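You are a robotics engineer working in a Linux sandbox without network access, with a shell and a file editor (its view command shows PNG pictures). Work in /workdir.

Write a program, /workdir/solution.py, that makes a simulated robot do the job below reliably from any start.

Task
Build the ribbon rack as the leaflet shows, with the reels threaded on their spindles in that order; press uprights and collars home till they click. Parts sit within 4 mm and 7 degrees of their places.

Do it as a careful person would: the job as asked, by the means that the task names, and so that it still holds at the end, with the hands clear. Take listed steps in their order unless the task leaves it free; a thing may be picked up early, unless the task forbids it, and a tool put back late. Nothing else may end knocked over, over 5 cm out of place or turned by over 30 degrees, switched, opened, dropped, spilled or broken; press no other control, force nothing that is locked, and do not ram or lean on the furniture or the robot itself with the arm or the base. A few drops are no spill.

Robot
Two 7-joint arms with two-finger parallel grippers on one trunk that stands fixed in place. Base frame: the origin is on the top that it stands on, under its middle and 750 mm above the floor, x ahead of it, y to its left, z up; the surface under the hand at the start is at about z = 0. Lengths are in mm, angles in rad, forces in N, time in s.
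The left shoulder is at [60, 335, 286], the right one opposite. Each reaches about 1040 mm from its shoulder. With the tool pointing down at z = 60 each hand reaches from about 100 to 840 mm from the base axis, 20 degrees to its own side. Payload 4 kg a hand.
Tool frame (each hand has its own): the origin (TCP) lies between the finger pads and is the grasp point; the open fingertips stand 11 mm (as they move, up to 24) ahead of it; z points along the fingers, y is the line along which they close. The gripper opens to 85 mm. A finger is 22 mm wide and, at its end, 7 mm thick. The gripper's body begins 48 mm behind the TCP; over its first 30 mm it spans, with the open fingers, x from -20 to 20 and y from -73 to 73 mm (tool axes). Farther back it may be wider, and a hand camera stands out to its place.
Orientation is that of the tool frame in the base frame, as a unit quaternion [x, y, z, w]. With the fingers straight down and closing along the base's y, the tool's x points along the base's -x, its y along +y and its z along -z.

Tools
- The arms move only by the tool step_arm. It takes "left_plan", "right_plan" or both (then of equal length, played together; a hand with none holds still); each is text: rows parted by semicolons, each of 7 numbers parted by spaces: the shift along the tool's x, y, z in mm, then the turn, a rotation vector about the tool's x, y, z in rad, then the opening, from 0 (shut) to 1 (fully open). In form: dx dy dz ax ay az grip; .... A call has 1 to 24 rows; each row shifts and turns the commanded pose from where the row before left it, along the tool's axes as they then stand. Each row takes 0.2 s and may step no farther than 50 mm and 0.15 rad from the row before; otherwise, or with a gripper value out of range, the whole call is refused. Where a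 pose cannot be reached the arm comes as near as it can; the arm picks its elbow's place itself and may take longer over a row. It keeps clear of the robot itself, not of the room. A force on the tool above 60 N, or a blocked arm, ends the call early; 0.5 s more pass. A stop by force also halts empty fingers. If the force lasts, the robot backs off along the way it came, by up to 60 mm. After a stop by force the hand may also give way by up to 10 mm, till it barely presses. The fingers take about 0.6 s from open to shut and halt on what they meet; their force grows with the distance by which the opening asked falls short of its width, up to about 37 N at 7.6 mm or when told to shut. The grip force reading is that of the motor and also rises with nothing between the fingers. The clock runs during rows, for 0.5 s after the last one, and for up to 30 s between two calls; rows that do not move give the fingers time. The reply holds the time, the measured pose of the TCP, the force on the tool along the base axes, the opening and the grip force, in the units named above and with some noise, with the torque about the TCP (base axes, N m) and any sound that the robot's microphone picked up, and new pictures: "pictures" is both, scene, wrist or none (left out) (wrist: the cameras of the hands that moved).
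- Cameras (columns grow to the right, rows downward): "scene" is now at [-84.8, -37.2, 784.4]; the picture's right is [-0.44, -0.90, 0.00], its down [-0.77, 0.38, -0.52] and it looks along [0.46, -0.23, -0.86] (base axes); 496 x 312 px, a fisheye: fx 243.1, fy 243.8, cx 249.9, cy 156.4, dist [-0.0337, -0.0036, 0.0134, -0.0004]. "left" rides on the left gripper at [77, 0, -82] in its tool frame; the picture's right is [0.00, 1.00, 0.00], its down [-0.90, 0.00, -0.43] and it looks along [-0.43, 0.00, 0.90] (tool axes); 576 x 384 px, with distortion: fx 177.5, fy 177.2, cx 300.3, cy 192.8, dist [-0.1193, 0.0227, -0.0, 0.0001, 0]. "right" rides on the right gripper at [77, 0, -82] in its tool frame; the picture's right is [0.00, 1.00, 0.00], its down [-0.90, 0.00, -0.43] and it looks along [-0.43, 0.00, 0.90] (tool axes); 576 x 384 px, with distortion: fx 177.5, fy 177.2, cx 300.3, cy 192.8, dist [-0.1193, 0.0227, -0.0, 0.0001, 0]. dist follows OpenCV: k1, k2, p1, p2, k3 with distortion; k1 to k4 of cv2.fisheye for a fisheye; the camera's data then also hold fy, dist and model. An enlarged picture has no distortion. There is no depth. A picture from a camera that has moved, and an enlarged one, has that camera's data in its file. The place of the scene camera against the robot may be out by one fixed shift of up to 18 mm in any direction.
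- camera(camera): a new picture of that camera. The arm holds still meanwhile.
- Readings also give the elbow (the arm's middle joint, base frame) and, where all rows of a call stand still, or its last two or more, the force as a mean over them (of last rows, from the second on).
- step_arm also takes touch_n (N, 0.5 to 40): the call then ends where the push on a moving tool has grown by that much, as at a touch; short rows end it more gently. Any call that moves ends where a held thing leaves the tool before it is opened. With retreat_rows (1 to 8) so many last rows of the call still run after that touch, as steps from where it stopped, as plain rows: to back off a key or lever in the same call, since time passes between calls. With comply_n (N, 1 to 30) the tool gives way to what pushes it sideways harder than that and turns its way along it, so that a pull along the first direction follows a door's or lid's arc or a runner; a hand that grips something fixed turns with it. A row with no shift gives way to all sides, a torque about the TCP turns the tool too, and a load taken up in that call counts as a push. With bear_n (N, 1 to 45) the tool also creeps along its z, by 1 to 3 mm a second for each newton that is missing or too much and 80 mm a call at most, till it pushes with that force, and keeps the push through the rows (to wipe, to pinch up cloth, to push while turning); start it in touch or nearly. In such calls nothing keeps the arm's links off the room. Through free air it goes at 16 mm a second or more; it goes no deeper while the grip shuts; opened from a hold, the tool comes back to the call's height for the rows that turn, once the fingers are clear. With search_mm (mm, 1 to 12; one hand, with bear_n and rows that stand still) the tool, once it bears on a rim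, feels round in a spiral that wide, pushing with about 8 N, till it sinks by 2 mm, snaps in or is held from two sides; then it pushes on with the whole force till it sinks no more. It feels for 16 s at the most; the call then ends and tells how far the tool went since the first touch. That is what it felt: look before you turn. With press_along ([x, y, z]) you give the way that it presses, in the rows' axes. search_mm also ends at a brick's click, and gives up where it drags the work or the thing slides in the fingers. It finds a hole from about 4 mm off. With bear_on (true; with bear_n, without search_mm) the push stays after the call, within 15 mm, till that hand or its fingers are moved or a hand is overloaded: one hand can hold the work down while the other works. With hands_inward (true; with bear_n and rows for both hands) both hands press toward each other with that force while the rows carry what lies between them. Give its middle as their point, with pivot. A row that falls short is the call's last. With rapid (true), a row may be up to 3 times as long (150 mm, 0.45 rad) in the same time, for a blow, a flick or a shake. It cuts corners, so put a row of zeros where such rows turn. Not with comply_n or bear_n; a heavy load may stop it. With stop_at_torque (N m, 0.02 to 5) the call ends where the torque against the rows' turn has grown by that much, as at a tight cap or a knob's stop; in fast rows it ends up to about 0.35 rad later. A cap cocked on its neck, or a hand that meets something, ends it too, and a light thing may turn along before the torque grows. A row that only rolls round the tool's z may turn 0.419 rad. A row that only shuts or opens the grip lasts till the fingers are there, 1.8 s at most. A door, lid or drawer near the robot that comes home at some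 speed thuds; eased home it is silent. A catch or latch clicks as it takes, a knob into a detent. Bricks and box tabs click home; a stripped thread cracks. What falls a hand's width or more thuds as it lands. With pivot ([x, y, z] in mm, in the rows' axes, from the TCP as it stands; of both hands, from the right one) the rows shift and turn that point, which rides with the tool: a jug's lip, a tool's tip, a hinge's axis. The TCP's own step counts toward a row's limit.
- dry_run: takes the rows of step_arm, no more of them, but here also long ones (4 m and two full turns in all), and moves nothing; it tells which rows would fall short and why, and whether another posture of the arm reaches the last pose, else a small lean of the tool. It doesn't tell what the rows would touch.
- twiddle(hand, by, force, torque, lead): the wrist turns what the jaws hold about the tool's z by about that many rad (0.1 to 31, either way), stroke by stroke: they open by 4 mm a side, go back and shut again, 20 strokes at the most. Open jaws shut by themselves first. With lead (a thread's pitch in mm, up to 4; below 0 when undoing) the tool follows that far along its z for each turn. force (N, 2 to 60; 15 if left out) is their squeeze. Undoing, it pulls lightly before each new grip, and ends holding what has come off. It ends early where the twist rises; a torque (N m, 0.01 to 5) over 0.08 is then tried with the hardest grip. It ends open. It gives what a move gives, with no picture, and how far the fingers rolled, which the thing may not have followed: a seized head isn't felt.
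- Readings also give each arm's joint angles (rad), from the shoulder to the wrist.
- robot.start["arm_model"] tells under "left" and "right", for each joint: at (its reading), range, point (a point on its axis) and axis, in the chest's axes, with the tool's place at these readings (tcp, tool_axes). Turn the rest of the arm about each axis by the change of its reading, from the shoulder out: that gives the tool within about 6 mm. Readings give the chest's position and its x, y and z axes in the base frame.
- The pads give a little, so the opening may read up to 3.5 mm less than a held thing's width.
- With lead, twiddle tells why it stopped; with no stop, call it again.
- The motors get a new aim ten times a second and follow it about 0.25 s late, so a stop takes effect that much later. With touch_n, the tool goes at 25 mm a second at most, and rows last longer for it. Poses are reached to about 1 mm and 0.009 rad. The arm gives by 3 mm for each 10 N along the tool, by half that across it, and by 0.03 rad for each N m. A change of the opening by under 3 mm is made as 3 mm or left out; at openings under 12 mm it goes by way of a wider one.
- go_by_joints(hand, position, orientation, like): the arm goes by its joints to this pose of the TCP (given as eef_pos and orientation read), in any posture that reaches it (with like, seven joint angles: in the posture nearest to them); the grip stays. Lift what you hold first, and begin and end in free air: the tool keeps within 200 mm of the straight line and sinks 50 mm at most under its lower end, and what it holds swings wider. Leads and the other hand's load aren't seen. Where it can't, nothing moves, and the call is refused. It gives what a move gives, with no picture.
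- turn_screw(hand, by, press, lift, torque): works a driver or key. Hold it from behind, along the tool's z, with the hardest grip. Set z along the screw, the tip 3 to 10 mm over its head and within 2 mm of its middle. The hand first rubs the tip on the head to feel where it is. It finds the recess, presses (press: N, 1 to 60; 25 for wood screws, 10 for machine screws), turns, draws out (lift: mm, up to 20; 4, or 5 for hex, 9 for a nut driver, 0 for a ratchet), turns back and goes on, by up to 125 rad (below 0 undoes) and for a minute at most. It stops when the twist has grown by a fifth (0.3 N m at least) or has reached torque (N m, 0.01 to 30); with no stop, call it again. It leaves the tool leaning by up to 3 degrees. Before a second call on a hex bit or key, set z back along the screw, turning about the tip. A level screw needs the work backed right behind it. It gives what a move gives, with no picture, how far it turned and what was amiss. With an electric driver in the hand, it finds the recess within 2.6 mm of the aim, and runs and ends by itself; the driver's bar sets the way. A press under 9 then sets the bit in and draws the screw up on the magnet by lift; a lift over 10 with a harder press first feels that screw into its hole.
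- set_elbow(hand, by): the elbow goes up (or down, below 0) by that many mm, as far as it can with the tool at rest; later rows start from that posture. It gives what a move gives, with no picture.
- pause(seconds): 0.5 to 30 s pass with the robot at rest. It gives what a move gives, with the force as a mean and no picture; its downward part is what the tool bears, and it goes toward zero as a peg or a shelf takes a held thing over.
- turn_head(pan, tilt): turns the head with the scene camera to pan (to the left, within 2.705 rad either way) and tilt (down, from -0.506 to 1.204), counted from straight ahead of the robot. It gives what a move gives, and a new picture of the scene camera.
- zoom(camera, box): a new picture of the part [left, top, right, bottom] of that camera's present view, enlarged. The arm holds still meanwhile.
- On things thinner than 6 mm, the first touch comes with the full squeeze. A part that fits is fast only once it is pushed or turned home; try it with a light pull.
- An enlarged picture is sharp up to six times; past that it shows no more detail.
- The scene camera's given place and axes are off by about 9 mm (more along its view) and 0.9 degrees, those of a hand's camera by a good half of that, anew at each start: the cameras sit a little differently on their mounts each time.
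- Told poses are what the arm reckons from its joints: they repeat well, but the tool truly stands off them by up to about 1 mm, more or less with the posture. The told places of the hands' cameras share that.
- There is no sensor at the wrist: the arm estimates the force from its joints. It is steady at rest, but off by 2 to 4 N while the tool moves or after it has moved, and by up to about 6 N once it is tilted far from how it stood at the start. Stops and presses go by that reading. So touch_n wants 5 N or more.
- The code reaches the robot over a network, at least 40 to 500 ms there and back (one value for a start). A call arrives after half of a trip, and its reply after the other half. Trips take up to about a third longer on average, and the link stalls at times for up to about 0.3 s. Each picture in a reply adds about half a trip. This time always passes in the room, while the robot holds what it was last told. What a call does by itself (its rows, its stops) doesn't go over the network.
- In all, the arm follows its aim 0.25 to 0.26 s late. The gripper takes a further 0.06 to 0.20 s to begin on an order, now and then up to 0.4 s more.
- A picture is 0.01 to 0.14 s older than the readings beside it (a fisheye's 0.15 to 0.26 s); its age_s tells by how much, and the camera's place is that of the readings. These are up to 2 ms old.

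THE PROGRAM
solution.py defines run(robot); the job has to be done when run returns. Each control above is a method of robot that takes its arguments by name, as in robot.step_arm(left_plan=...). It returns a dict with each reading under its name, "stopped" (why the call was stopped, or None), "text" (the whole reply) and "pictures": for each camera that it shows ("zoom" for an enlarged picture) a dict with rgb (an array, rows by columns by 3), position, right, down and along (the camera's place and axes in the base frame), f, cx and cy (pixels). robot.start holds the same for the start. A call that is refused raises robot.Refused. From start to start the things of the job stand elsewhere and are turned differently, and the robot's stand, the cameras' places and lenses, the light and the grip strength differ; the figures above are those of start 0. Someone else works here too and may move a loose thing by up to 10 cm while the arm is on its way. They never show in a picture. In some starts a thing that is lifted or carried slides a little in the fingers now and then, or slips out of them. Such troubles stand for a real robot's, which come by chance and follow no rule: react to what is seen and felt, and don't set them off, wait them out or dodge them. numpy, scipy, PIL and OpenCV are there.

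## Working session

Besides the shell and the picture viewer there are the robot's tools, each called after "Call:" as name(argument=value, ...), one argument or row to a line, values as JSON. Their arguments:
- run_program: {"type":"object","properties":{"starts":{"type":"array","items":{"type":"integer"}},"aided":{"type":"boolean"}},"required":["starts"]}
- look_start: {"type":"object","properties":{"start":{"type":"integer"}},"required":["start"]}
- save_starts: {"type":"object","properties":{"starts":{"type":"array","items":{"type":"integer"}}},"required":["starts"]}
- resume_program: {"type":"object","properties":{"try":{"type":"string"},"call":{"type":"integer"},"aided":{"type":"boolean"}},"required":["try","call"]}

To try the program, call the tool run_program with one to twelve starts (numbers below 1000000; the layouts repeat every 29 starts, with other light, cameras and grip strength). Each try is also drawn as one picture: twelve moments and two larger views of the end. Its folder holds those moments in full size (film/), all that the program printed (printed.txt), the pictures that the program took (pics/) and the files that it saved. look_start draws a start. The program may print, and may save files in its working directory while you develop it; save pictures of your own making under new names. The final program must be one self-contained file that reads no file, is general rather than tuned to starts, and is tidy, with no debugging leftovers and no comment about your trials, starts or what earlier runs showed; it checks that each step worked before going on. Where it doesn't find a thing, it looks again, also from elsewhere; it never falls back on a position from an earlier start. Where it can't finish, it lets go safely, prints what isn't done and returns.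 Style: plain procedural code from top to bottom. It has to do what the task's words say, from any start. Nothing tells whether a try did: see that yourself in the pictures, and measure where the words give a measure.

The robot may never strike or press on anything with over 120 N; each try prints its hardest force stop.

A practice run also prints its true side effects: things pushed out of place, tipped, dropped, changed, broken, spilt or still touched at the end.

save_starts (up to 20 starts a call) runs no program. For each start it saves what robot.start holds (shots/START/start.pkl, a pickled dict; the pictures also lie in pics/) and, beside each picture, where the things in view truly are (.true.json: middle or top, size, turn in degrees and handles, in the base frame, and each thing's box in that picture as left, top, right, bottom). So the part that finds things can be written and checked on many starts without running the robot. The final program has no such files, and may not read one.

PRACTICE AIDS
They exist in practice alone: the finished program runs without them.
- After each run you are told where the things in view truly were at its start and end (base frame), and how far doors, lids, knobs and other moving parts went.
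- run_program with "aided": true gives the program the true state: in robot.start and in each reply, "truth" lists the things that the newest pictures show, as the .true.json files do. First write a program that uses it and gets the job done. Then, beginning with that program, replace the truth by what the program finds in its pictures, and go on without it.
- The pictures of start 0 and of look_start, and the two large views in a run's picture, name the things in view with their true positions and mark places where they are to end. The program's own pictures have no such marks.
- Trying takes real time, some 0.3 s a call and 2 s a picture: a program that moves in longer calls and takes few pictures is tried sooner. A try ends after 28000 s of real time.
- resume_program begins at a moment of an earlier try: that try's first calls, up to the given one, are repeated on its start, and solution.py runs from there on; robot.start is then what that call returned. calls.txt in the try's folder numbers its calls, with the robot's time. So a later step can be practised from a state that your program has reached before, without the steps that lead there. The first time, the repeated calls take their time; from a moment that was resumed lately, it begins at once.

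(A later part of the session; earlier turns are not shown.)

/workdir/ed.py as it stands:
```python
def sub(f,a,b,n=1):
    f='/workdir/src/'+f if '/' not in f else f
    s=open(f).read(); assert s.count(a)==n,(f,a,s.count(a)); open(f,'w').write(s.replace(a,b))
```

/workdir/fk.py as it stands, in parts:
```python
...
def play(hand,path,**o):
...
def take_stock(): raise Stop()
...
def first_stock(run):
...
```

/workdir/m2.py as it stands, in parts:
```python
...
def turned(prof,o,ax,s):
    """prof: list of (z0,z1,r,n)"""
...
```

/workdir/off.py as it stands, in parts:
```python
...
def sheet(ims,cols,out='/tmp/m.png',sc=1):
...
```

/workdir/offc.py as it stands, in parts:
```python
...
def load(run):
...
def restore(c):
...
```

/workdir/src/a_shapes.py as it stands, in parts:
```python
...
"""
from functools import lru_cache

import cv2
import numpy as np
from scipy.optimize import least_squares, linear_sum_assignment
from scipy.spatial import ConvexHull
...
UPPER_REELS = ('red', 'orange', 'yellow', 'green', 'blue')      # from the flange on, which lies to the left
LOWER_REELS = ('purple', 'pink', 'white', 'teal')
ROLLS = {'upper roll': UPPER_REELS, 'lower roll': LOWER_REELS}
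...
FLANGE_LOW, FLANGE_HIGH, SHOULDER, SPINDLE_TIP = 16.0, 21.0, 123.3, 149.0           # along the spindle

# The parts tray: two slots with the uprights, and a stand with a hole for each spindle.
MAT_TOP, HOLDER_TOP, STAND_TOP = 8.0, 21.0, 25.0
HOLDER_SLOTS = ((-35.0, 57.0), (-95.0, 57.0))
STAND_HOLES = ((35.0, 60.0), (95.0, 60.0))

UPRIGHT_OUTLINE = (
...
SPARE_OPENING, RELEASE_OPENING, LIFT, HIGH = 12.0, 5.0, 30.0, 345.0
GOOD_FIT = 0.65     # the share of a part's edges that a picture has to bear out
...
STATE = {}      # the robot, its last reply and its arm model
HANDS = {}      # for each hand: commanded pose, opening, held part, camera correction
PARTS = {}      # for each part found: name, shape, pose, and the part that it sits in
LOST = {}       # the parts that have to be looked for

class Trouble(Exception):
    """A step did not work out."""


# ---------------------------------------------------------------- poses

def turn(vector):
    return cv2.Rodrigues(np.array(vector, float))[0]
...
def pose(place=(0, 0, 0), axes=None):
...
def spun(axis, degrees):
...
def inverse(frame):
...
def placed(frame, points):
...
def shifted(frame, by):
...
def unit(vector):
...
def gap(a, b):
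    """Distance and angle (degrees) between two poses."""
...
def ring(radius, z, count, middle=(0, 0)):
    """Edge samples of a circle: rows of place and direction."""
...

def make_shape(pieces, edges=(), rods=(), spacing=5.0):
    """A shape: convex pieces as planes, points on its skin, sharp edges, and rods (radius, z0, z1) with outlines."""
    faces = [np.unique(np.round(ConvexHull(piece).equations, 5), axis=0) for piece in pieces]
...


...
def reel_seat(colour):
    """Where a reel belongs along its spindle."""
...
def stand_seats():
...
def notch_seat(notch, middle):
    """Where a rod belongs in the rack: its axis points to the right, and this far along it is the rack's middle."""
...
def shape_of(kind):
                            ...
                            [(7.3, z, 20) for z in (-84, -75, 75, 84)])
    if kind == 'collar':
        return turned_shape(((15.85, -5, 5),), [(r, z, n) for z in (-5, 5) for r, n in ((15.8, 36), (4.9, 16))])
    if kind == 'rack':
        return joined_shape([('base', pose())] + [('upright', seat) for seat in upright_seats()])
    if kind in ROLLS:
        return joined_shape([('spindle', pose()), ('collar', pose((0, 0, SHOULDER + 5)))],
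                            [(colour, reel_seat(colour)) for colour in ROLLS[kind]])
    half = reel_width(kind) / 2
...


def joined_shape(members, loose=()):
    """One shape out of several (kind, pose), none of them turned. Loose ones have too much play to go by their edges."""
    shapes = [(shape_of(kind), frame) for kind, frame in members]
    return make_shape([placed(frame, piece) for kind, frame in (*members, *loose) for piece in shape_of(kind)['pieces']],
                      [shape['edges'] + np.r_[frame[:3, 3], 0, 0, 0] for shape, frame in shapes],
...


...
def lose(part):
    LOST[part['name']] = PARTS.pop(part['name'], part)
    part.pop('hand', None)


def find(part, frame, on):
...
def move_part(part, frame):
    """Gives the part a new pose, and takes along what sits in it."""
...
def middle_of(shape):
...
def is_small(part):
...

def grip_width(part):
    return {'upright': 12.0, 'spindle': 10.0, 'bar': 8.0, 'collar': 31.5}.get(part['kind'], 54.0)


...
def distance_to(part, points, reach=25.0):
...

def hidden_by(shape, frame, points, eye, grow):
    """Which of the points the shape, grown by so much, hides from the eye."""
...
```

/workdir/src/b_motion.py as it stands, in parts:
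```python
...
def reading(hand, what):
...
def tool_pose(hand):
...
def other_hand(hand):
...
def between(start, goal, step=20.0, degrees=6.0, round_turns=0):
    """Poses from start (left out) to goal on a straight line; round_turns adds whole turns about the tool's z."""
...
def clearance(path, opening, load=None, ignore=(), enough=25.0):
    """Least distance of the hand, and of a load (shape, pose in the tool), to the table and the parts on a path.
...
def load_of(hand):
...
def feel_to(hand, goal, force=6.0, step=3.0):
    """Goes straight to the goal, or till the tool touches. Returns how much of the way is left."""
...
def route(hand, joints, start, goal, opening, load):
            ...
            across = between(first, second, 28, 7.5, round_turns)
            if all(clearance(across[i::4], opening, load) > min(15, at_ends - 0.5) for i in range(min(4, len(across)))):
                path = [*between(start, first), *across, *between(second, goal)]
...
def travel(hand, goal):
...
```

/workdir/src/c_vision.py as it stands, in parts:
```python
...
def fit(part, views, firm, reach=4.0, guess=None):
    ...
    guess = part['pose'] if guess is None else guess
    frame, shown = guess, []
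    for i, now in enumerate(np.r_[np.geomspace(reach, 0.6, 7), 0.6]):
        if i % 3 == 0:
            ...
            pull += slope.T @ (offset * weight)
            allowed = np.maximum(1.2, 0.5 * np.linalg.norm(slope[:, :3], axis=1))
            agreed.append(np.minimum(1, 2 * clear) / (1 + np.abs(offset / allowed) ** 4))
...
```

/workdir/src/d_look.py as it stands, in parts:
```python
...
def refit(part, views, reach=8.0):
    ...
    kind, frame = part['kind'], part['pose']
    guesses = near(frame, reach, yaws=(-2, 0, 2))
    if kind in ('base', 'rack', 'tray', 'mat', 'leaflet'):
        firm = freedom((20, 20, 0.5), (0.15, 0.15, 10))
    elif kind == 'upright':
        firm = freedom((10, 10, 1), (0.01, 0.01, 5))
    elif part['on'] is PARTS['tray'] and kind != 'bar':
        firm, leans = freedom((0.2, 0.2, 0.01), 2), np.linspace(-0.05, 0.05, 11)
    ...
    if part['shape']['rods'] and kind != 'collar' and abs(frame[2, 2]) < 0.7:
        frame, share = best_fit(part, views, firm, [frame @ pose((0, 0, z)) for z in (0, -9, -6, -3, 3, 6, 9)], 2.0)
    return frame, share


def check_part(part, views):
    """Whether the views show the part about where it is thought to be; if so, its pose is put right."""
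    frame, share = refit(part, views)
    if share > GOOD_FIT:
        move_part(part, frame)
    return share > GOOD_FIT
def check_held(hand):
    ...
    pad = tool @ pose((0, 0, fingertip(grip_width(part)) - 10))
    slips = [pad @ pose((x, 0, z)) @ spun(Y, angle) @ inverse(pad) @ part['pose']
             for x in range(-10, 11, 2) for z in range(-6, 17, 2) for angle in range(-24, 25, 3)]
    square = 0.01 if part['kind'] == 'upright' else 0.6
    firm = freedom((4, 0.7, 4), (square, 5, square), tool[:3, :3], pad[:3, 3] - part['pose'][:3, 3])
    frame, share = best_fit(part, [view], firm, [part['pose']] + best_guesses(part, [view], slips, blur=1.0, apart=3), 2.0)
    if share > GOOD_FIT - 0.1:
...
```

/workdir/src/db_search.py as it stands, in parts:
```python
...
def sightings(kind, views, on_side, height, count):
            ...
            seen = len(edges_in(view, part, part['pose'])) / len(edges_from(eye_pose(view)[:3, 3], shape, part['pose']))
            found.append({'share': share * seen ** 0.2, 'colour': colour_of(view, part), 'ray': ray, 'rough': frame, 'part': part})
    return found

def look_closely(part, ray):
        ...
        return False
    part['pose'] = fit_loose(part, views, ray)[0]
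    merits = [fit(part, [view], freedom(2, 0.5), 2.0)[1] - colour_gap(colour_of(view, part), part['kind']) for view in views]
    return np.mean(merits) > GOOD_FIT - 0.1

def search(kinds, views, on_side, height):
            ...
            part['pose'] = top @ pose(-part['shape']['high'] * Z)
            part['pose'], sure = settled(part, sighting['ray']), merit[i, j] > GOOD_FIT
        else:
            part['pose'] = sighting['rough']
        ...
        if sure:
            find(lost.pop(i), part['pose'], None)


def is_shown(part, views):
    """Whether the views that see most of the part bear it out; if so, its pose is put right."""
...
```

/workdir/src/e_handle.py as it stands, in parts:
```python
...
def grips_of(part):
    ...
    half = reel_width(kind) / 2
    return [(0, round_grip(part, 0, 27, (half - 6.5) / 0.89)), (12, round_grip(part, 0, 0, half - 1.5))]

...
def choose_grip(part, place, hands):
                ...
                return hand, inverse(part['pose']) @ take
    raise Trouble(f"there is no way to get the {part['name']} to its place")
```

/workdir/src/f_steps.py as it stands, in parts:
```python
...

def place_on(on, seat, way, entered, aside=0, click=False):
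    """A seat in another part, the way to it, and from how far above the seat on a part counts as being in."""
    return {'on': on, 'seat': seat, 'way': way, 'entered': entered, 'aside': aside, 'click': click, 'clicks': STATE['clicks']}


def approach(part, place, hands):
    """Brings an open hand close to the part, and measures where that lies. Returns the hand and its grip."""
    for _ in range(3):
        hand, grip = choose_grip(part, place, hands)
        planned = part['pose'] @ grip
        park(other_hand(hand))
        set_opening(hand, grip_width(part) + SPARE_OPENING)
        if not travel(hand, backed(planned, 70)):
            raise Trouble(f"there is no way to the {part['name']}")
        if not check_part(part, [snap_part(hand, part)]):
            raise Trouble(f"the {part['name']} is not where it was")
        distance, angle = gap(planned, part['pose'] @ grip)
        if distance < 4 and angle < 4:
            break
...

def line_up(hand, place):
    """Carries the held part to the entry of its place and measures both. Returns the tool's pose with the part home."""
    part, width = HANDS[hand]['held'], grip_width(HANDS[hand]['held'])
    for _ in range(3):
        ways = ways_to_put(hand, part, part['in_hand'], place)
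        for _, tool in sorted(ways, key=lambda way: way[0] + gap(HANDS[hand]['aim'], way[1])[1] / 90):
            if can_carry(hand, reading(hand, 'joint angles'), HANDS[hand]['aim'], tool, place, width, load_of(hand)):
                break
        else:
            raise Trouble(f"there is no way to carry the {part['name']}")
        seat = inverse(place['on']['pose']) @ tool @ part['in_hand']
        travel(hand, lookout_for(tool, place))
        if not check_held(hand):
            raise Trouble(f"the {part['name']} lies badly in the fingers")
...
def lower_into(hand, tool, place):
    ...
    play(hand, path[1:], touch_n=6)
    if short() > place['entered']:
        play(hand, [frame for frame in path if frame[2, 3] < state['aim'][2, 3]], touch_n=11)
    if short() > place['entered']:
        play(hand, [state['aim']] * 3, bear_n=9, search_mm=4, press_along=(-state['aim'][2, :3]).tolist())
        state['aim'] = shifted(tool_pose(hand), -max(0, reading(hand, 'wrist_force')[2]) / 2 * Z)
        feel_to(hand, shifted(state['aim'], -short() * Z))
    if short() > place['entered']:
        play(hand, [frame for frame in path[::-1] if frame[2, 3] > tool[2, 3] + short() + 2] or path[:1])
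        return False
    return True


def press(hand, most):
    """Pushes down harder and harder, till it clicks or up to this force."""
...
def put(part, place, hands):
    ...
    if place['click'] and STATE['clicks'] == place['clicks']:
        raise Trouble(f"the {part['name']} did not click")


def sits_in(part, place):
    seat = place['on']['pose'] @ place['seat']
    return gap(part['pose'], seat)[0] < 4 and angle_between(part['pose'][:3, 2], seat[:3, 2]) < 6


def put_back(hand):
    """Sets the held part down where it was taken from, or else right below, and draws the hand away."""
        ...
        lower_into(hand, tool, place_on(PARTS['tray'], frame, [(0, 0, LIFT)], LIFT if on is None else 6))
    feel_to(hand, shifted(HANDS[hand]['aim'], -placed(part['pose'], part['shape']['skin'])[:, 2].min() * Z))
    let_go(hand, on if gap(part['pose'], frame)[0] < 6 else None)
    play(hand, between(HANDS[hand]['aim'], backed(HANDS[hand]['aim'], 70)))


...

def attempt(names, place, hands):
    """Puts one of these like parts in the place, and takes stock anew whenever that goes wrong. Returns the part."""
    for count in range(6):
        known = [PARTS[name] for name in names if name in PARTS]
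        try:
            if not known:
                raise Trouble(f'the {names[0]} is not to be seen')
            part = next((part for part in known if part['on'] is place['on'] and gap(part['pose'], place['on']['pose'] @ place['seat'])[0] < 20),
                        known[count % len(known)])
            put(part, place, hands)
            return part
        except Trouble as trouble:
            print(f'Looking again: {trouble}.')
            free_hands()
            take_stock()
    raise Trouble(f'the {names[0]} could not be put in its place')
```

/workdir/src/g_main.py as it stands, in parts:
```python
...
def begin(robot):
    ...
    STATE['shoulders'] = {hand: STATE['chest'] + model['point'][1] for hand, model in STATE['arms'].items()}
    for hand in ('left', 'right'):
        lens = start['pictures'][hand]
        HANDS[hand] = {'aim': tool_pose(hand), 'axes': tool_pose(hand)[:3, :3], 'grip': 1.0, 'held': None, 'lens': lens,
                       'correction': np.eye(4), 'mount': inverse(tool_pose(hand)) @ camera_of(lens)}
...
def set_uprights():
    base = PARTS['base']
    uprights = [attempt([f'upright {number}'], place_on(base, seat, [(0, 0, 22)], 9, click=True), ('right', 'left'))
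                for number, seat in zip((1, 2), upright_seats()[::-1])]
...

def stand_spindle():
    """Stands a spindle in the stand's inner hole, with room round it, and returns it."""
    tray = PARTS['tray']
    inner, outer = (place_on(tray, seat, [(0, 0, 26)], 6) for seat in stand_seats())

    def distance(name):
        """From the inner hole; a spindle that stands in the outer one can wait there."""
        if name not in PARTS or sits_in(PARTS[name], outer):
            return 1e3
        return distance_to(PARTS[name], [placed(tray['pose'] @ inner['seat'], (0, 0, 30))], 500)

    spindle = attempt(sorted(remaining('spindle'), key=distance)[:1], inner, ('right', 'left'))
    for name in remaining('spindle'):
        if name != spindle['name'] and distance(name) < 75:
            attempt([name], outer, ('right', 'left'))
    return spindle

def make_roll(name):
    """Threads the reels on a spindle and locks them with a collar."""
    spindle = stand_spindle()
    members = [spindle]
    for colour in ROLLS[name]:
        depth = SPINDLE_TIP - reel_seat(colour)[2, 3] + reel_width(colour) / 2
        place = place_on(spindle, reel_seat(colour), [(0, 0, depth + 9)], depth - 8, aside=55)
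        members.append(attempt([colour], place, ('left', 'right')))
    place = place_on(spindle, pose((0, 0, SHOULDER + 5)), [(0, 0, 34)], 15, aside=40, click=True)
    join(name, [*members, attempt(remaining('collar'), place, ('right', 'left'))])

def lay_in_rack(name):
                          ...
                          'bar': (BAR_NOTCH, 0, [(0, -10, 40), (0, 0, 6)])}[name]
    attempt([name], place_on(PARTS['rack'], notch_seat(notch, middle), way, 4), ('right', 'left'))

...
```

View /tmp/m.png

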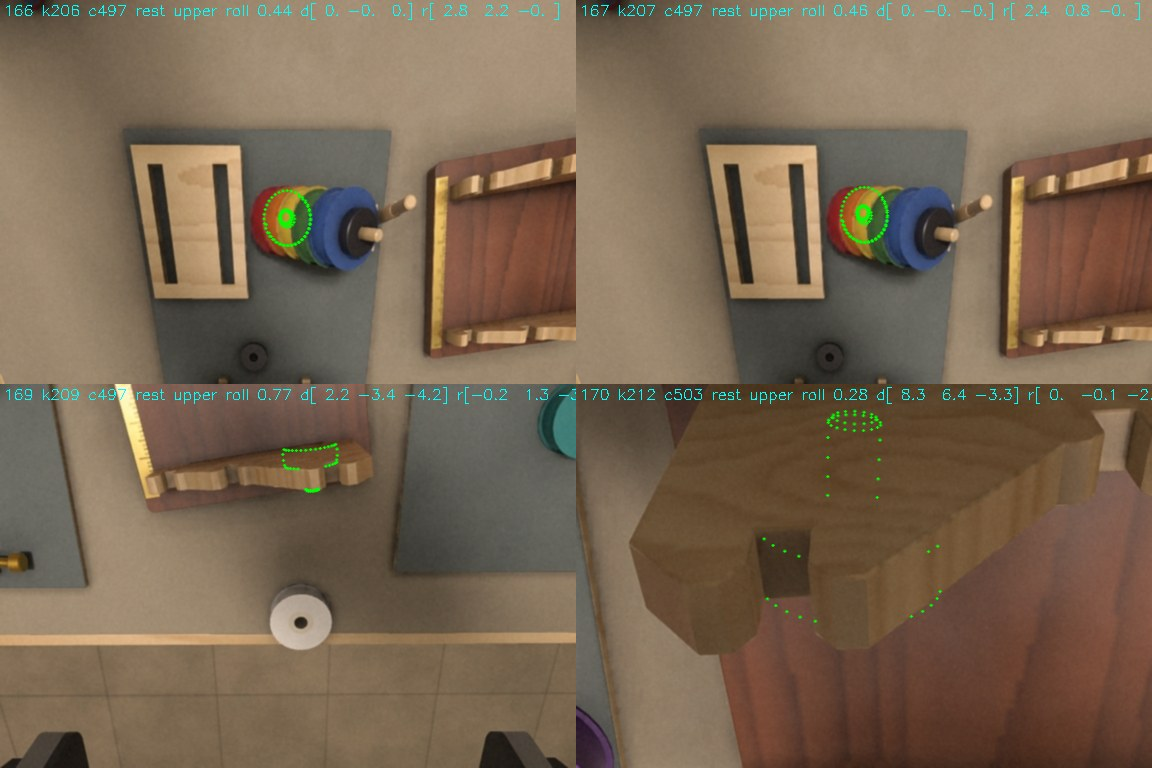

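```bash
cd /workdir; python3 - <<'EOF'
from ed import sub
# roll edges with reels, slack
sub('a_shapes.py','''def make_shape(pieces, edges=(), rods=(), spacing=5.0):
    """A shape: convex pieces as planes, points on its skin, sharp edges, and rods (radius, z0, z1) with outlines."""''',
'''def make_shape(pieces, edges=(), rods=(), spacing=5.0):
    """A shape: convex pieces as planes, points on its skin, sharp edges, and rods (radius, z0, z1) with outlines."""''')
sub('a_shapes.py','''        return joined_shape([('spindle', pose()), ('collar', pose((0, 0, SHOULDER + 5)))],
                            [(colour, reel_seat(colour)) for colour in ROLLS[kind]])''',
'''        return joined_shape([('spindle', pose()), ('collar', pose((0, 0, SHOULDER + 5))),
                             *[(colour, reel_seat(colour)) for colour in ROLLS[kind]]])''')
sub('a_shapes.py','''def joined_shape(members, loose=()):
    """One shape out of several (kind, pose), none of them turned. Loose ones have too much play to go by their edges."""
    shapes = [(shape_of(kind), frame) for kind, frame in members]
    return make_shape([placed(frame, piece) for kind, frame in (*members, *loose) for piece in shape_of(kind)['pieces']],''',
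'''def joined_shape(members):
    """One shape out of several (kind, pose), none of them turned."""
    shapes = [(shape_of(kind), frame) for kind, frame in members]
    return make_shape([placed(frame, piece) for shape, frame in shapes for piece in shape['pieces']],''')
sub('c_vision.py','''            allowed = np.maximum(1.2, 0.5 * np.linalg.norm(slope[:, :3], axis=1))''',
'''            allowed = np.maximum(1.2, slack * np.linalg.norm(slope[:, :3], axis=1))''')
sub('c_vision.py','''    frame, shown = guess, []
    for i, now in enumerate(np.r_[np.geomspace(reach, 0.6, 7), 0.6]):''',
'''    frame, shown, slack = guess, [], 1.1 if part['kind'] in ROLLS else 0.5
    for i, now in enumerate(np.r_[np.geomspace(reach, slack + 0.1, 7), slack + 0.1]):''')
sub('d_look.py','''    slips = [pad @ pose((x, 0, z)) @ spun(Y, angle) @ inverse(pad) @ part['pose']
             for x in range(-10, 11, 2) for z in range(-6, 17, 2) for angle in range(-24, 25, 3)]
    square = 0.01 if part['kind'] == 'upright' else 0.6
''','''    across = unit(np.cross(Y, part['in_hand'][:3, 2]))
    square = {'upright': 0.01, 'spindle': 0.6, 'bar': 0.6}.get(part['kind'], 4)
    cocks = [spun(across, angle) for angle in (range(-9, 10, 3) if square > 1 else [0])]
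    slips = np.array([pad @ pose((x, 0, z)) @ spun(Y, angle) for x in range(-10, 11, 2) for z in range(-6, 17, 2)
                      for angle in range(-24, 25, 3)])[:, None] @ np.array(cocks) @ inverse(pad) @ part['pose']
''')
sub('d_look.py',"best_guesses(part, [view], slips, blur=1.0, apart=3), 2.0)","best_guesses(part, [view], slips, 1.0, 5, 3), 2.0)")
EOF
cat > t14.py <<'EOF'
exec(open('/workdir/offc.py').read())
ims=[]
_bf=best_fit
def best_fit(*a,**k):
    global R;R=_bf(*a,**k);return R
for run in sys.argv[2:]:
    load(run)
    for i,c in enumerate(CASES):
        if c['tag'] in('held','refit') and any(w in c['name'] for w in sys.argv[1].split(',')) and c['name'] in c['PARTS'] and (c['tag']=='held' or 'roll' in c['name']):
            views=restore(c);part=PARTS[c['name']];b=part['pose'];t=time.time()
            if c['tag']=='held':
                snap_part=lambda *a:views[0];check_held(part['hand']);tool=tool_pose(part['hand'])
            else: refit(part,views);tool=np.eye(4)
            m=move_between(b,R[0]);print(run,i,c['tag'],c['name'],round(R[1],2),m[:3]@tool[:3,:3],np.degrees(m[3:])@tool[:3,:3],round(time.time()-t,1))
            part['pose']=R[0];ims.append(draw(views[0],[part]))
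sheet(ims[:6],3,sc=.75)
EOF
python3 t14.py roll 018_start6 015_start0 2>&1 | tail -20; python3 t14.py red,orange,yellow,green,blue,collar 018_start6 018_start18 018_start4; python3 t14.py roll 018_start6 >/dev/null
```

```text
018_start6 196 refit upper roll 0.98 [-0.09 -0.04 -0.  ] [0.09 0.32 0.  ] 0.4
018_start6 197 held upper roll 0.89 [ -6.37   8.09 -21.48] [ -2.48 -15.93  -5.57] 0.8
018_start6 206 refit upper roll 0.49 [ 0. -0.  0.] [ 2.81  2.69 -0.01] 0.3
018_start6 212 refit upper roll 0.37 [  6.98 -14.28  -3.38] [ 0.12 -0.3   7.09] 0.3
018_start6 225 refit upper roll 0.34 [ 9.87 -6.75 -0.07] [ 0.37 -3.29  2.11] 0.2
018_start6 239 refit upper roll 0.41 [11.43 -4.03 -4.59] [ 0.03 -0.33  2.04] 0.3
018_start6 251 refit upper roll 0.38 [10.69 -9.24 -4.73] [-0.1   1.05  5.26] 0.3
018_start6 263 refit upper roll 0.37 [ 11.31 -15.25  -2.99] [ 0.17 -0.59  7.91] 0.3
Traceback (most recent call last):
  File "/workdir/t14.py", line 7, in <module>
    load(run)
    ~~~~^^^^^
  File "<string>", line 4, in load
FileNotFoundError: [Errno 2] No such file or directory: '/workdir/runs/015_start0/cases.pkl'
018_start6 119 held red 0.96 [-0.64  0.46 -0.4 ] [-0.05  0.65  0.69] 0.6
018_start6 124 held orange 0.97 [ 0.2   0.34 -0.22] [0.09 0.5  0.65] 0.6
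018_start6 143 held yellow 0.96 [-0.96 -0.3  -0.63] [ 0.3   0.11 -0.32] 0.3
018_start6 148 held green 0.97 [ 0.08  0.16 -0.32] [-0.07  0.74  0.22] 0.3
018_start6 177 held blue 0.96 [ 0.79 -0.23  0.46] [ 0.16  2.59 -0.28] 0.4
018_start6 193 held collar 2 0.99 [ 0.24 -0.09 -0.34] [-0.91 -0.7  -0.24] 0.4
018_start18 36 held red 0.97 [ 0.16 -0.19  1.38] [0.49 2.08 0.02] 0.3
018_start18 41 held orange 0.97 [ 0.88 -0.44  0.55] [-0.09  2.36 -0.74] 0.3
018_start18 46 held yellow 0.97 [ 0.75 -0.91  0.36] [ 0.04  2.29 -1.31] 0.3
018_start4 33 held red 0.97 [0.12 0.25 1.08] [-0.52  0.45  0.08] 0.3
018_start4 35 held red 0.97 [ 0.06  0.36 -0.3 ] [-0.56  0.    0.3 ] 0.3
```

View /tmp/m.png

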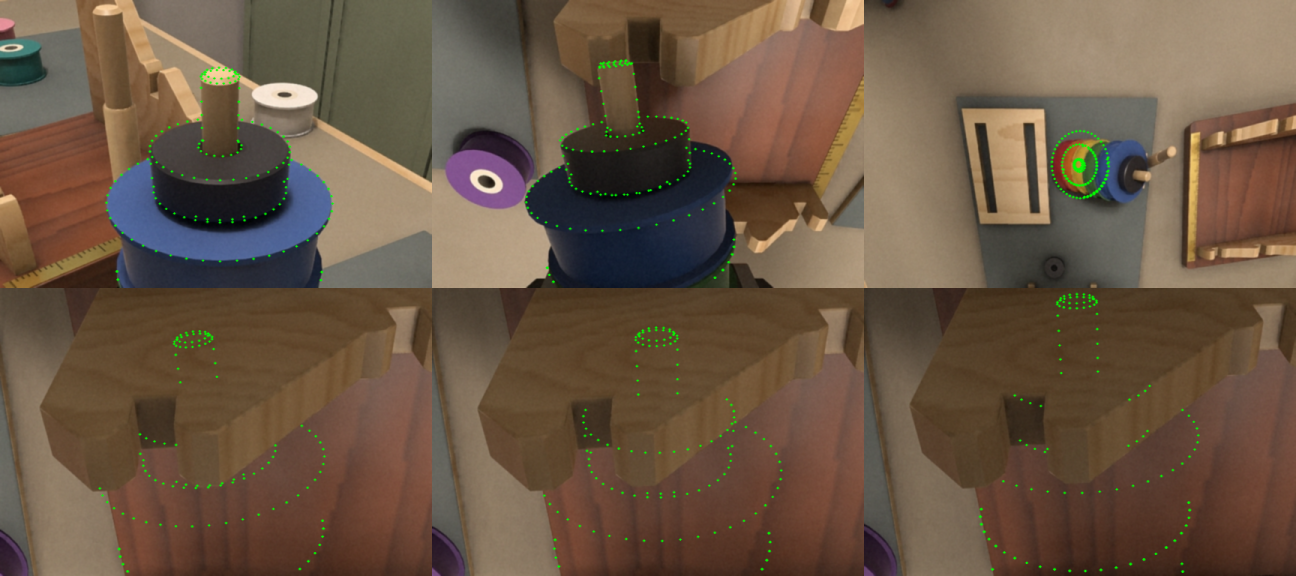

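```bash
cd /workdir; cat > /tmp/a.py <<'EOF'
exec(open('/workdir/offc.py').read())
load('018_start6');restore(CASES[196]);roll=PARTS['upper roll'];q=reading('right','joint angles');t0=tool_pose('right')
start=shifted(backed(t0,-70),30*Z)
c=CASES[197];restore(c);roll=PARTS['upper roll'];goal=HANDS['right']['aim']
print(start[:3,3],goal[:3,3],clearance([start],54,load_of('right')),clearance([goal],54,load_of('right')))
a,b=(shifted(f,(242.6-f[2,3])*Z) for f in (start,goal))
print([round(clearance([f],54,load_of('right'))) for f in between(a,b,28,7.5)])
print([round(clearance([f],54,load_of('right'))) for f in between(a,b,7,7.5/4)][:24])
EOF
python3 /tmp/a.py
```

```text
[ 473.39 -382.81  112.7 ] [497.5  -92.95 167.57] 25.0 6.199999999999974
[24, 21, 17, 21, 23, 25, 25, 25, 25, 25, 25, 25, 25, 25]
[25, 25, 25, 24, 23, 23, 22, 21, 19, 16, 17, 17, 18, 18, 19, 21, 21, 21, 22, 23, 24, 25, 25, 25]
```

```bash
cd /workdir; python3 - <<'EOF'
from ed import sub
sub('a_shapes.py','''class Trouble(Exception):
    """A step did not work out."""
''','''class Trouble(Exception):
    """A step did not work out."""


class NoWay(Trouble):
    """No grip gets a part to its place from where it lies."""
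''')
sub('a_shapes.py','''def grip_width(part):''','''def is_disc(part):
    return part['kind'] in ('collar', *UPPER_REELS, *LOWER_REELS)


def centre_of(part):
    return placed(part['pose'], middle_of(part['shape']))


def grip_width(part):''')
sub('b_motion.py','''            if all(clearance(across[i::4], opening, load) > min(15, at_ends - 0.5) for i in range(min(4, len(across)))):''',
'''            needed = min(16, at_ends - 0.5) if len(across) < 4 else 16
            if all(clearance(across[i::4], opening, load) > needed for i in range(min(4, len(across)))):''')
sub('e_handle.py','''    raise Trouble(f"there is no way to get''','''    raise NoWay(f"there is no way to get''')
sub('e_handle.py','''    if kind == 'collar':
        return [(0, round_grip(part, 0, 0, 3.5))]
''','''    if is_disc(part) and abs(part['pose'][2, 2]) < 0.7:
        return [(pitch / 10, flip @ round_grip(part, 0, pitch, 3)) for pitch in (35, 45, 55) for flip in (pose(), spun(X, 180))]
    if kind == 'collar':
        return [(0, round_grip(part, 0, 0, 3.5))]
''')
sub('f_steps.py','''def place_on(on, seat, way, entered, aside=0, click=False):
    """A seat in another part, the way to it, and from how far above the seat on a part counts as being in."""
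    return {'on': on, 'seat': seat, 'way': way, 'entered': entered, 'aside': aside, 'click': click, 'clicks': STATE['clicks']}
''','''def place_on(on, seat, way, entered, aside=0, click=False):
    """A seat in another part, the way to it, and from how far above the seat on a part counts as being in."""
    return {'on': on, 'seat': seat, 'way': way, 'entered': entered, 'aside': aside, 'click': click, 'clicks': STATE['clicks']}


def free_places(part):
    """Places on the bench where the part can lie in a handy way: the roomiest and nearest first."""
    lying = (pose() if is_disc(part) else spun(Y, 90)) @ pose(-middle_of(part['shape']))
    lying = shifted(lying, (MAT_TOP + 1 - placed(lying, part['shape']['skin'])[:, 2].min()) * Z)
    hole, width, places = placed(PARTS['tray']['pose'] @ stand_seats()[0], (0, 0, 0)), grip_width(part), []
    grip = pose(middle_of(part['shape'])) @ round_grip(part, 0, 0 if is_disc(part) else 90, 0)
    for x, y, yaw in product(range(-390, 360, 25), range(-110, 101, 25), range(0, 360, 45)):
        frame = bench_axes() @ pose((x, y, 0)) @ spun(Z, yaw) @ lying
        room = clearance([shifted(frame @ grip, 8 * Z)], width + SPARE_OPENING, (part['shape'], inverse(grip)), [part['name']], 30)
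        if room > 10 and distance_to(dict(part, pose=frame), [hole], 60) > 55:
            places.append((np.hypot(*(frame[:2, 3] - (centre_of(part)[:2] + hole[:2]) / 2)) / 15 - room, frame))
    return [frame for _, frame in sorted(places, key=lambda place: place[0])]
''')
sub('a_shapes.py','from functools import lru_cache\n','from functools import lru_cache\nfrom itertools import product\n')
sub('a_shapes.py','least_squares, linear_sum_assignment','least_squares')
sub('f_steps.py','''def line_up(hand, place):
    """Carries the held part to the entry of its place and measures both. Returns the tool's pose with the part home."""
    part, width = HANDS[hand]['held'], grip_width(HANDS[hand]['held'])
    for _ in range(3):
        ways = ways_to_put(hand, part, part['in_hand'], place)
        for _, tool in sorted(ways, key=lambda way: way[0] + gap(HANDS[hand]['aim'], way[1])[1] / 90):
            if can_carry(hand, reading(hand, 'joint angles'), HANDS[hand]['aim'], tool, place, width, load_of(hand)):
                break
        else:
            raise Trouble(f"there is no way to carry the {part['name']}")
        seat = inverse(place['on']['pose']) @ tool @ part['in_hand']
        travel(hand, lookout_for(tool, place))
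        if not check_held(hand):''','''def carry_to(hand, place):
    """Carries the held part to the entry of its place. Returns the tool's pose with the part home."""
    part, width = HANDS[hand]['held'], grip_width(HANDS[hand]['held'])
    ways = ways_to_put(hand, part, part['in_hand'], place)
    for _, tool in sorted(ways, key=lambda way: way[0] + gap(HANDS[hand]['aim'], way[1])[1] / 90):
        if can_carry(hand, reading(hand, 'joint angles'), HANDS[hand]['aim'], tool, place, width, load_of(hand)):
            travel(hand, lookout_for(tool, place))
            return tool
    raise Trouble(f"there is no way to carry the {part['name']}")


def line_up(hand, place):
    """Carries the held part to its place and measures both. Returns the tool's pose with the part home."""
    part = HANDS[hand]['held']
    for _ in range(3):
        tool = carry_to(hand, place)
        seat = inverse(place['on']['pose']) @ tool @ part['in_hand']
        if not check_held(hand):''')
sub('f_steps.py','''    if short() > place['entered']:
        play(hand, [frame for frame in path if frame[2, 3] < state['aim'][2, 3]], touch_n=11)
    if short() > place['entered']:
        play(hand, [state['aim']] * 3, bear_n=9, search_mm=4, press_along=(-state['aim'][2, :3]).tolist())
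        state['aim'] = shifted(tool_pose(hand), -max(0, reading(hand, 'wrist_force')[2]) / 2 * Z)
        feel_to(hand, shifted(state['aim'], -short() * Z))
    if short() > place['entered']:
        play(hand, [frame for frame in path[::-1] if frame[2, 3] > tool[2, 3] + short() + 2] or path[:1])
        return False
    return True
''','''    if short() > place['entered']:
        play(hand, [frame for frame in path if frame[2, 3] < state['aim'][2, 3]] or path[-1:], touch_n=11)
    before = np.inf
    while place['entered'] < short() < before - 2:
        before = short()
        play(hand, [state['aim']] * 3, bear_n=9, search_mm=4, press_along=(-state['aim'][2, :3]).tolist())
        state['aim'] = shifted(tool_pose(hand), -max(0, reading(hand, 'wrist_force')[2]) / 2 * Z)
        feel_to(hand, shifted(state['aim'], -short() * Z), 9)
    if short() > place['entered']:
        play(hand, [frame for frame in path[::-1] if frame[2, 3] > tool[2, 3] + short() + 2] or path[:1])
        return False
    return True
''')
sub('f_steps.py','''def put_back(hand):''','''def set_down(hand):
    """Lowers the held part till it rests, lets go of it, and draws the hand away."""
    part = HANDS[hand]['held']
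    for force in (6, 10):
        feel_to(hand, shifted(HANDS[hand]['aim'], -placed(part['pose'], part['shape']['skin'])[:, 2].min() * Z), force)
    let_go(hand, None)
    play(hand, between(HANDS[hand]['aim'], backed(HANDS[hand]['aim'], 70)))


def lay_aside(part):
    """Lays the part on a free place of the bench."""
    for frame in free_places(part)[:60:3]:
        place = place_on(PARTS['tray'], inverse(PARTS['tray']['pose']) @ frame, [(0, 0, LIFT)], LIFT)
        try:
            hand = pick_up(part, place, ('right', 'left'))
        except NoWay:
            continue
        carry_to(hand, place)
        set_down(hand)
        return
    raise NoWay(f"there is no way to lay the {part['name']} aside")


def make_way(part):
    """Lays the part where it is easier to take; if it is hemmed in, a neighbour goes instead."""
    skin = placed(part['pose'], part['shape']['skin'])
    loose = [other for other in PARTS.values() if other is not part and other['on'] is None and is_small(other)]
    for each in [part] + sorted(loose, key=lambda other: distance_to(other, skin, 60))[:3]:
        if any(ways_to_take(hand, each, grip) for _, grip in grips_of(each) for hand in HANDS):
            return lay_aside(each)
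    raise Trouble(f"the {part['name']} cannot be taken")


def put_back(hand):''')
sub('f_steps.py','''    feel_to(hand, shifted(HANDS[hand]['aim'], -placed(part['pose'], part['shape']['skin'])[:, 2].min() * Z))
    let_go(hand, on if gap(part['pose'], frame)[0] < 6 else None)
    play(hand, between(HANDS[hand]['aim'], backed(HANDS[hand]['aim'], 70)))
''','''    set_down(hand)
    part['on'] = on if gap(part['pose'], frame)[0] < 6 else None
''')
sub('f_steps.py','''def attempt(names, place, hands):
    """Puts one of these like parts in the place, and takes stock anew whenever that goes wrong. Returns the part."""
    for count in range(6):
        known = [PARTS[name] for name in names if name in PARTS]
        try:
            if not known:
                raise Trouble(f'the {names[0]} is not to be seen')
            part = next((part for part in known if part['on'] is place['on'] and gap(part['pose'], place['on']['pose'] @ place['seat'])[0] < 20),
                        known[count % len(known)])
            put(part, place, hands)
            return part
        except Trouble as trouble:
            print(f'Looking again: {trouble}.')
            free_hands()
            take_stock()
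    raise Trouble(f'the {names[0]} could not be put in its place')
''','''def attempt(step, *details):
    """Does the step, and takes stock anew whenever that goes wrong. Returns what the step returns."""
    for _ in range(6):
        try:
            return step(*details)
        except Trouble as trouble:
            print(f'Looking again: {trouble}.')
            free_hands()
            take_stock()
    return step(*details)


def fill(place, names, hands):
    """Puts one of these like parts in the place, making way for that if need be. Returns the part."""
    known = [PARTS[name] for name in names if name in PARTS]
    if not known:
        raise Trouble(f'the {names[0]} is not to be seen')
    seat = place['on']['pose'] @ place['seat']
    for part in [part for part in known if part['on'] is place['on'] and gap(part['pose'], seat)[0] < 20] or known:
        try:
            return put(part, place, hands)
        except NoWay:
            continue
    make_way(known[0])
    return put(known[0], place, hands)
''')
sub('f_steps.py','''        raise Trouble(f"the {part['name']} did not click")
''','''        raise Trouble(f"the {part['name']} did not click")
    return part
''')
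sub('g_main.py','''attempt([f'upright {number}'], place_on(base, seat, [(0, 0, 22)], 9, click=True), ('right', 'left'))''',
'''attempt(fill, place_on(base, seat, [(0, 0, 22)], 9, click=True), [f'upright {number}'], ('right', 'left'))''')
s=open('src/g_main.py').read()
a=s.index('def stand_spindle');b=s.index('def make_roll')
s=s[:a]+'''def stand_spindle():
    """Stands a spindle in the stand's inner hole, with room all round it, and returns it."""
    tray = PARTS['tray']
    place = place_on(tray, stand_seats()[0], [(0, 0, 26)], 6)
    foot = placed(tray['pose'] @ place['seat'], (0, 0, 30))
    names = sorted(remaining('spindle'), key=lambda name: distance_to(PARTS[name], [foot], 500) if name in PARTS else 1e3)
    spindle = fill(place, names[:1], ('right', 'left'))
    for part in list(PARTS.values()):
        skin = placed(part['pose'], part['shape']['skin'])
        if part is not spindle and is_small(part) and distance_to(spindle, skin[skin[:, 2] > STAND_TOP + 8], 70) < 65:
            lay_aside(part)
    return spindle


'''+s[b:]
open('src/g_main.py','w').write(s)
sub('g_main.py','''    spindle = stand_spindle()
''','''    spindle = attempt(stand_spindle)
''')
sub('g_main.py','''        place = place_on(spindle, reel_seat(colour), [(0, 0, depth + 9)], depth - 8, aside=55)
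        members.append(attempt([colour], place, ('left', 'right')))
''','''        place = place_on(spindle, shifted(reel_seat(colour), 2 * Z), [(0, 0, depth + 7)], 4, aside=55)
        members.append(attempt(fill, place, [colour], ('left', 'right')))
        members[-1]['pose'] = spindle['pose'] @ reel_seat(colour)
''')
sub('g_main.py',"attempt(remaining('collar'), place, ('right', 'left'))","attempt(fill, place, remaining('collar'), ('right', 'left'))")
sub('g_main.py',"attempt([name], place_on(PARTS['rack'], notch_seat(notch, middle), way, 4), ('right', 'left'))","attempt(fill, place_on(PARTS['rack'], notch_seat(notch, middle), way, 4), [name], ('right', 'left'))")
sub('f_steps.py',"gap(part['pose'], seat)[0] < 4 and","gap(part['pose'], seat)[0] < 5 and")
EOF
(python3 fk.py 018_start3 018_start4 018_start6 > /tmp/a.txt 2>&1 & python3 fk.py 018_start11 018_start12 018_start18 > /tmp/b.txt 2>&1; wait); cat /tmp/a.txt /tmp/b.txt
```

```text
Looking again: there is no way to lay the spindle 2 aside.
018_start3 FAIL 54 s upright 1:r0 upright 2:r0
Looking again: there is no way to lay the bar aside.
018_start4 FAIL 486 s upright 1:r0 upright 2:r0 spindle 2:r55 red:l27 orange:l27 yellow:l27 green:l27 blue:l27 collar 2:r0 upper roll:r72 spindle 1:r55 purple:l27 pink:l27 white:l27 teal:l27
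Looking again: the bar cannot be taken.
018_start6 FAIL 548 s upright 1:r0 upright 2:r0 spindle 2:r55 red:l27 orange:l27 yellow:l27 green:l27 blue:l27 collar 1:r0 upper roll:r72 spindle 1:r72 purple:l27 pink:l27 white:l27 teal:l27 collar 2:r0 lower roll:r72
Looking again: the collar 1 cannot be taken.
018_start11 FAIL 517 s upright 1:r0 upright 2:r0 spindle 2:r55 red:r27 orange:l27 yellow:l27 green:r27 blue:l27 collar 2:r0 upper roll:r72 spindle 1:r55 purple:l27 pink:r27 white:l27 teal:l27
018_start12 OK 586 s upright 1:r0 upright 2:r0 spindle 2:r55(7s) red:l27 orange:l27 yellow:l27 green:l27 blue:l27 collar 1:r0 upper roll:r72 spindle 1:r72 purple:l27 pink:l27 white:l27 teal:l27 collar 2:r0 lower roll:l60(7s) bar:r90
Looking again: there is no way to lay the bar aside.
018_start18 FAIL 481 s upright 1:r0 upright 2:r0 spindle 2:r55 red:l27 orange:l27 yellow:l27 green:l27 blue:l27 collar 2:r0 upper roll:r72 spindle 1:r55 purple:l27 pink:l27 white:l27 teal:l27
```

```bash
cd /workdir; cat > /tmp/a.py <<'EOF'
exec(open('/workdir/fk.py').read())
for run,names in (('018_start3',['spindle 2']),('018_start4',['bar','collar 1','collar 2']),('018_start18',['bar','collar 1','collar 2']),('018_start6',['bar']),('018_start11',['collar 1','collar 2','bar'])):
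    first_stock(run);T=inverse(PARTS['tray']['pose'])
    for n in names:
        p=PARTS[n];print(run,n,placed(T,centre_of(p)),T[:3,:3]@p['pose'][:3,2],'takes',[[len(ways_to_take(h,p,g)) for _,g in grips_of(p)] for h in HANDS])
    t=time.time();f=free_places(PARTS[names[0]]);print(len(f),time.time()-t,[placed(T@x,middle_of(PARTS[names[0]]['shape'])).round() for x in f[:60:12]])
EOF
python3 /tmp/a.py
```

```text
018_start3 spindle 2 [95.09 59.92 83.5 ] [ 0. -0.  1.] takes [[6, 9, 2, 6, 6, 11, 5, 6, 7, 11, 5, 6, 6, 9, 2, 6, 6, 11, 5, 6, 7, 11, 5, 6, 6, 9, 2, 6, 6, 11, 5, 6, 7, 11, 5, 6], [10, 13, 2, 9, 10, 15, 7, 9, 13, 17, 9, 10, 12, 15, 2, 8, 12, 17, 7, 9, 13, 17, 8, 9, 12, 15, 2, 8, 12, 17, 6, 8, 13, 17, 8, 9]]
0 0.15781426429748535 []
018_start4 bar [-24.91 -66.52  19.66] [0.94 0.33 0.04] takes [[0, 0, 1, 1, 0, 0, 0, 0, 1, 1, 0, 0, 0, 0, 0, 0, 0, 0, 0, 0, 1, 1, 0, 0], [2, 2, 1, 1, 1, 1, 2, 2, 1, 1, 1, 1, 0, 0, 0, 0, 0, 0, 2, 2, 1, 1, 1, 1]]
018_start4 collar 1 [ 30.24 -31.49  12.99] [-0.06  0.07  1.  ] takes [[0], [0]]
018_start4 collar 2 [ 94.71 -30.49  13.59] [ 0.01 -0.06  1.  ] takes [[0], [23]]
0 0.16666436195373535 []
018_start18 bar [ -43.9  -156.34   10.12] [0.88 0.47 0.05] takes [[0, 0, 0, 0, 0, 0, 0, 0, 0, 0, 0, 0, 0, 0, 0, 0, 0, 0, 0, 0, 0, 0, 0, 0], [0, 0, 0, 0, 0, 0, 1, 1, 0, 0, 0, 0, 1, 1, 0, 0, 0, 0, 0, 0, 0, 0, 0, 0]]
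018_start18 collar 1 [ 94.31 -35.83  12.75] [ 0.09 -0.01  1.  ] takes [[0], [0]]
018_start18 collar 2 [ 29.45 -36.08  13.28] [ 0.04 -0.03  1.  ] takes [[0], [16]]
0 0.17372775077819824 []
018_start6 bar [   1.71 -113.97    8.04] [0.98 0.02 0.19] takes [[0, 0, 0, 0, 0, 0, 0, 0, 0, 0, 0, 0, 0, 0, 0, 0, 0, 0, 0, 0, 0, 0, 0, 0], [0, 0, 0, 0, 0, 0, 0, 0, 0, 0, 0, 0, 0, 0, 0, 0, 0, 0, 0, 0, 0, 0, 0, 0]]
0 0.17348289489746094 []
018_start11 collar 1 [-118.98 -101.22    9.8 ] [-0.02 -0.    1.  ] takes [[0], [0]]
018_start11 collar 2 [ 94.42 -30.11  13.49] [-0.01 -0.07  1.  ] takes [[23], [23]]
018_start11 bar [   2.12 -113.1     8.09] [0.98 0.02 0.18] takes [[0, 0, 0, 0, 0, 0, 0, 0, 0, 0, 0, 0, 0, 0, 0, 0, 0, 0, 0, 0, 0, 0, 0, 0], [0, 0, 0, 0, 0, 0, 0, 0, 0, 0, 0, 0, 0, 0, 0, 0, 0, 0, 0, 0, 0, 0, 0, 0]]
346 1.883364200592041 [array([ 20., -35.,  14.]), array([-130., -110.,   14.]), array([-80., -60.,  14.]), array([ 20., -60.,  14.]), array([ 20., -35.,  14.])]
```

```bash
cd /workdir; python3 - <<'EOF'
from ed import sub
sub('f_steps.py',"round_grip(part, 0, 0 if is_disc(part) else 90, 0)","round_grip(part, 0, 0 if is_disc(part) else -90, 0)")
sub('e_handle.py',"        return [(0, round_grip(part, 0, 0, 3.5))]","        return [(cost, round_grip(part, 0, 0, beyond)) for cost, beyond in ((0, 3.5), (4, 2), (12, 0.5))]")
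sub('e_handle.py',"    return [(0, round_grip(part, 0, 27, (half - 6.5) / 0.89)), (12, round_grip(part, 0, 0, half - 1.5))]",
"""    return [(cost + extra, round_grip(part, 0, pitch, beyond - less)) for extra, less in ((0, 0), (8, 2.5))
            for cost, pitch, beyond in ((0, 27, (half - 6.5) / 0.89), (12, 0, half - 1.5))]""")
sub('a_shapes.py','''def hidden_by(shape''','''def ground_under(points):
    """The height of the top that lies under each point: table, mat, tray or base."""
    heights = np.zeros(len(points))
    for part in PARTS.values():
        if not is_small(part):
            local = placed(inverse(part['pose']), points)[:, :2]
            for piece in part['shape']['pieces']:
                over = ((local > piece.min(0)[:2]) & (local < piece.max(0)[:2])).all(1)
                heights[over] = np.maximum(heights[over], piece[:, 2].max())
    return heights


def hidden_by(shape''')
sub('d_look.py','''    guesses = near(frame, reach, yaws=(-2, 0, 2))
    if kind in ('base', 'rack', 'tray', 'mat', 'leaflet'):
        firm = freedom((20, 20, 0.5), (0.15, 0.15, 10))
    elif kind == 'upright':
        firm = freedom((10, 10, 1), (0.01, 0.01, 5))
    elif part['on'] is PARTS['tray'] and kind != 'bar':''','''    if not is_small(part):
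        firm = freedom((20, 20, 0.5), (0.15, 0.15, 10))
        guesses = near(frame, reach, 2 + reach / 60, np.arange(-reach / 4, reach / 4 + 1, 2))
    elif kind == 'upright' and part['on'] is not None:
        firm, guesses = freedom((10, 10, 1), (0.01, 0.01, 5)), near(frame, reach, yaws=(-2, 0, 2))
    elif part['on'] is PARTS['tray'] and kind != 'bar':''')
sub('d_look.py','''(0, -9, -6, -3, 3, 6, 9)], 2.0)
    return frame, share
''','''(0, -9, -6, -3, 3, 6, 9)], 2.0)
    if is_disc(part) and part['on'] is None and abs(frame[2, 2]) > 0.97:
        radius, _, half = part['shape']['high']
        levels = ground_under(frame[:3, 3] + np.vstack([(0, 0, 0), ring(radius - 2, 0, 12)[:, :3]]))
        flat, flat_share = fit(part, views, freedom((10, 10, 0.3), 0.2), 3.0, pose((*frame[:2, 3], levels[0] + half)))
        if levels[0] == levels.max() and flat_share > share - 0.1:
            return flat, flat_share
    return frame, share
''')
s=open('src/db_search.py').read()
a=s.index('def is_shown');
s=s[:a]+'''def is_shown(part, views, reach=8.0):
    """Whether the views that see most of the part bear it out; its pose is put right where it has clearly moved."""
    counts = [len(edges_in(view, part, part['pose'])) * view['f'] for view in views]
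    for i in np.argsort(counts)[:-4:-1]:
        frame, share = refit(part, [views[i]], reach) if counts[i] > 0.4 * max(counts) else (None, 0)
        if share > GOOD_FIT and colour_gap(colour_of(views[i], dict(part, pose=frame)), part['kind']) < 0.3:
            corners = outline_of(part)
            if np.abs(outline_of(dict(part, pose=frame)) - corners)[:, :2].max() > 6:
                move_part(part, frame)
            return True
    return False


def take_stock():
    """Looks over the whole bench: which parts are still where they were, and where the others are."""
    views = look_round(STATE['rounds'])
    STATE['rounds'] += 1
    for part in list(PARTS.values()):
        bare = not any(other['on'] is part for other in PARTS.values())
        if part['kind'] in ('base', 'rack', 'tray', 'mat') and not is_shown(part, views):
            is_shown(part, views, 110)
        elif is_small(part) and bare and part['on'] in (None, PARTS['tray']) and not is_shown(part, views):
            lose(part)
    for part in list(LOST.values()):
        for on, seat in part.pop('seats', ()):
            part.update(pose=on['pose'] @ seat, on=on)
            if is_shown(part, views) and gap(part['pose'], on['pose'] @ seat)[0] < 10:
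                find(part, part['pose'], on)
                break
            part['on'] = None
    search(['upright'], views, True, 22)
    for roll in ROLLS:
        search([roll], views, True, 32)
    search(UPPER_REELS + LOWER_REELS, views, False, 18)
    for kind, on_side, height in (('spindle', True, 16), ('bar', True, 15), ('collar', False, 11)):
        search([kind], views, on_side, height)
'''
open('src/db_search.py','w').write(s)
sub('db_search.py',"'ray': ray, 'rough': frame, 'part': part})","'ray': ray, 'rough': frame,\n                          'part': part, 'view': view})")
sub('db_search.py','''            part['pose'], sure = settled(part, sighting['ray']), merit[i, j] > GOOD_FIT
''','''            part['pose'] = settled(part, sighting['ray'])
            sure = merit[i, j] > GOOD_FIT and check_part(part, [sighting['view']])
''')
sub('db_search.py',"            find(lost.pop(i), part['pose'], None)","            find(lost.pop(i), settled(part, sighting['ray']), None)")
sub('db_search.py','''    part['pose'] = fit_loose(part, views, ray)[0]
''','''    part['pose'] = fit_loose(part, views, ray)[0]
    check_part(part, views)
''')
sub('a_shapes.py',"    LOST[part['name']] = PARTS.pop(part['name'], part)\n    part.pop('hand', None)","    LOST[part['name']] = PARTS.pop(part['name'], part)\n    part.pop('hand', None)\n    part['on'] = None")
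sub('g_main.py','''    for hand in ('left', 'right'):
        park(other_hand(hand))
        calibrate(hand)''','''    LOST['bar']['seats'] = [(tray, pose(CRADLE) @ spun(Y, 90))]
    for hand in ('left', 'right'):
        park(other_hand(hand))
        calibrate(hand)''')
sub('a_shapes.py',"STAND_HOLES = ((35.0, 60.0), (95.0, 60.0))","STAND_HOLES = ((35.0, 60.0), (95.0, 60.0))\nCRADLE = (0.0, -110.0, 24.0)")
sub('a_shapes.py',"# The parts tray: two slots with the uprights, and a stand with a hole for each spindle.","# The parts tray: two slots with the uprights, a stand with a hole for each spindle, and a cradle for the bar.")
EOF
cat t12.py; cat t9.py | head -30
```

```text
exec(open('/workdir/offc.py').read())
for run in sys.argv[1:]:
    load(run);print(run)
    for c in cases('close'):
        if c['calls']>95: continue
        V=restore(c);p=new_part(c['name'],c['kind'],c['before']);t=time.time()
        p['pose'],s=fit_loose(p,V,c['ray'])
        print('  ',c['name'],placed(p['pose'],middle_of(p['shape'])).round(),round(angle_between(p['pose'][:3,2],Z)),round(s,2),[round(fit(p,[v],freedom(2,.5),2.)[1]-colour_gap(colour_of(v,p),p['kind']),2) for v in V],round(time.time()-t,1))
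exec(open('/workdir/offc.py').read())
load(sys.argv[1]);V=restore(cases('round')[0])
sheet([draw(v,[]) for v in V],3,sc=0.9)
for v in V: print(v['hand'],v['f'],eye_pose(v)[:3,3])
```

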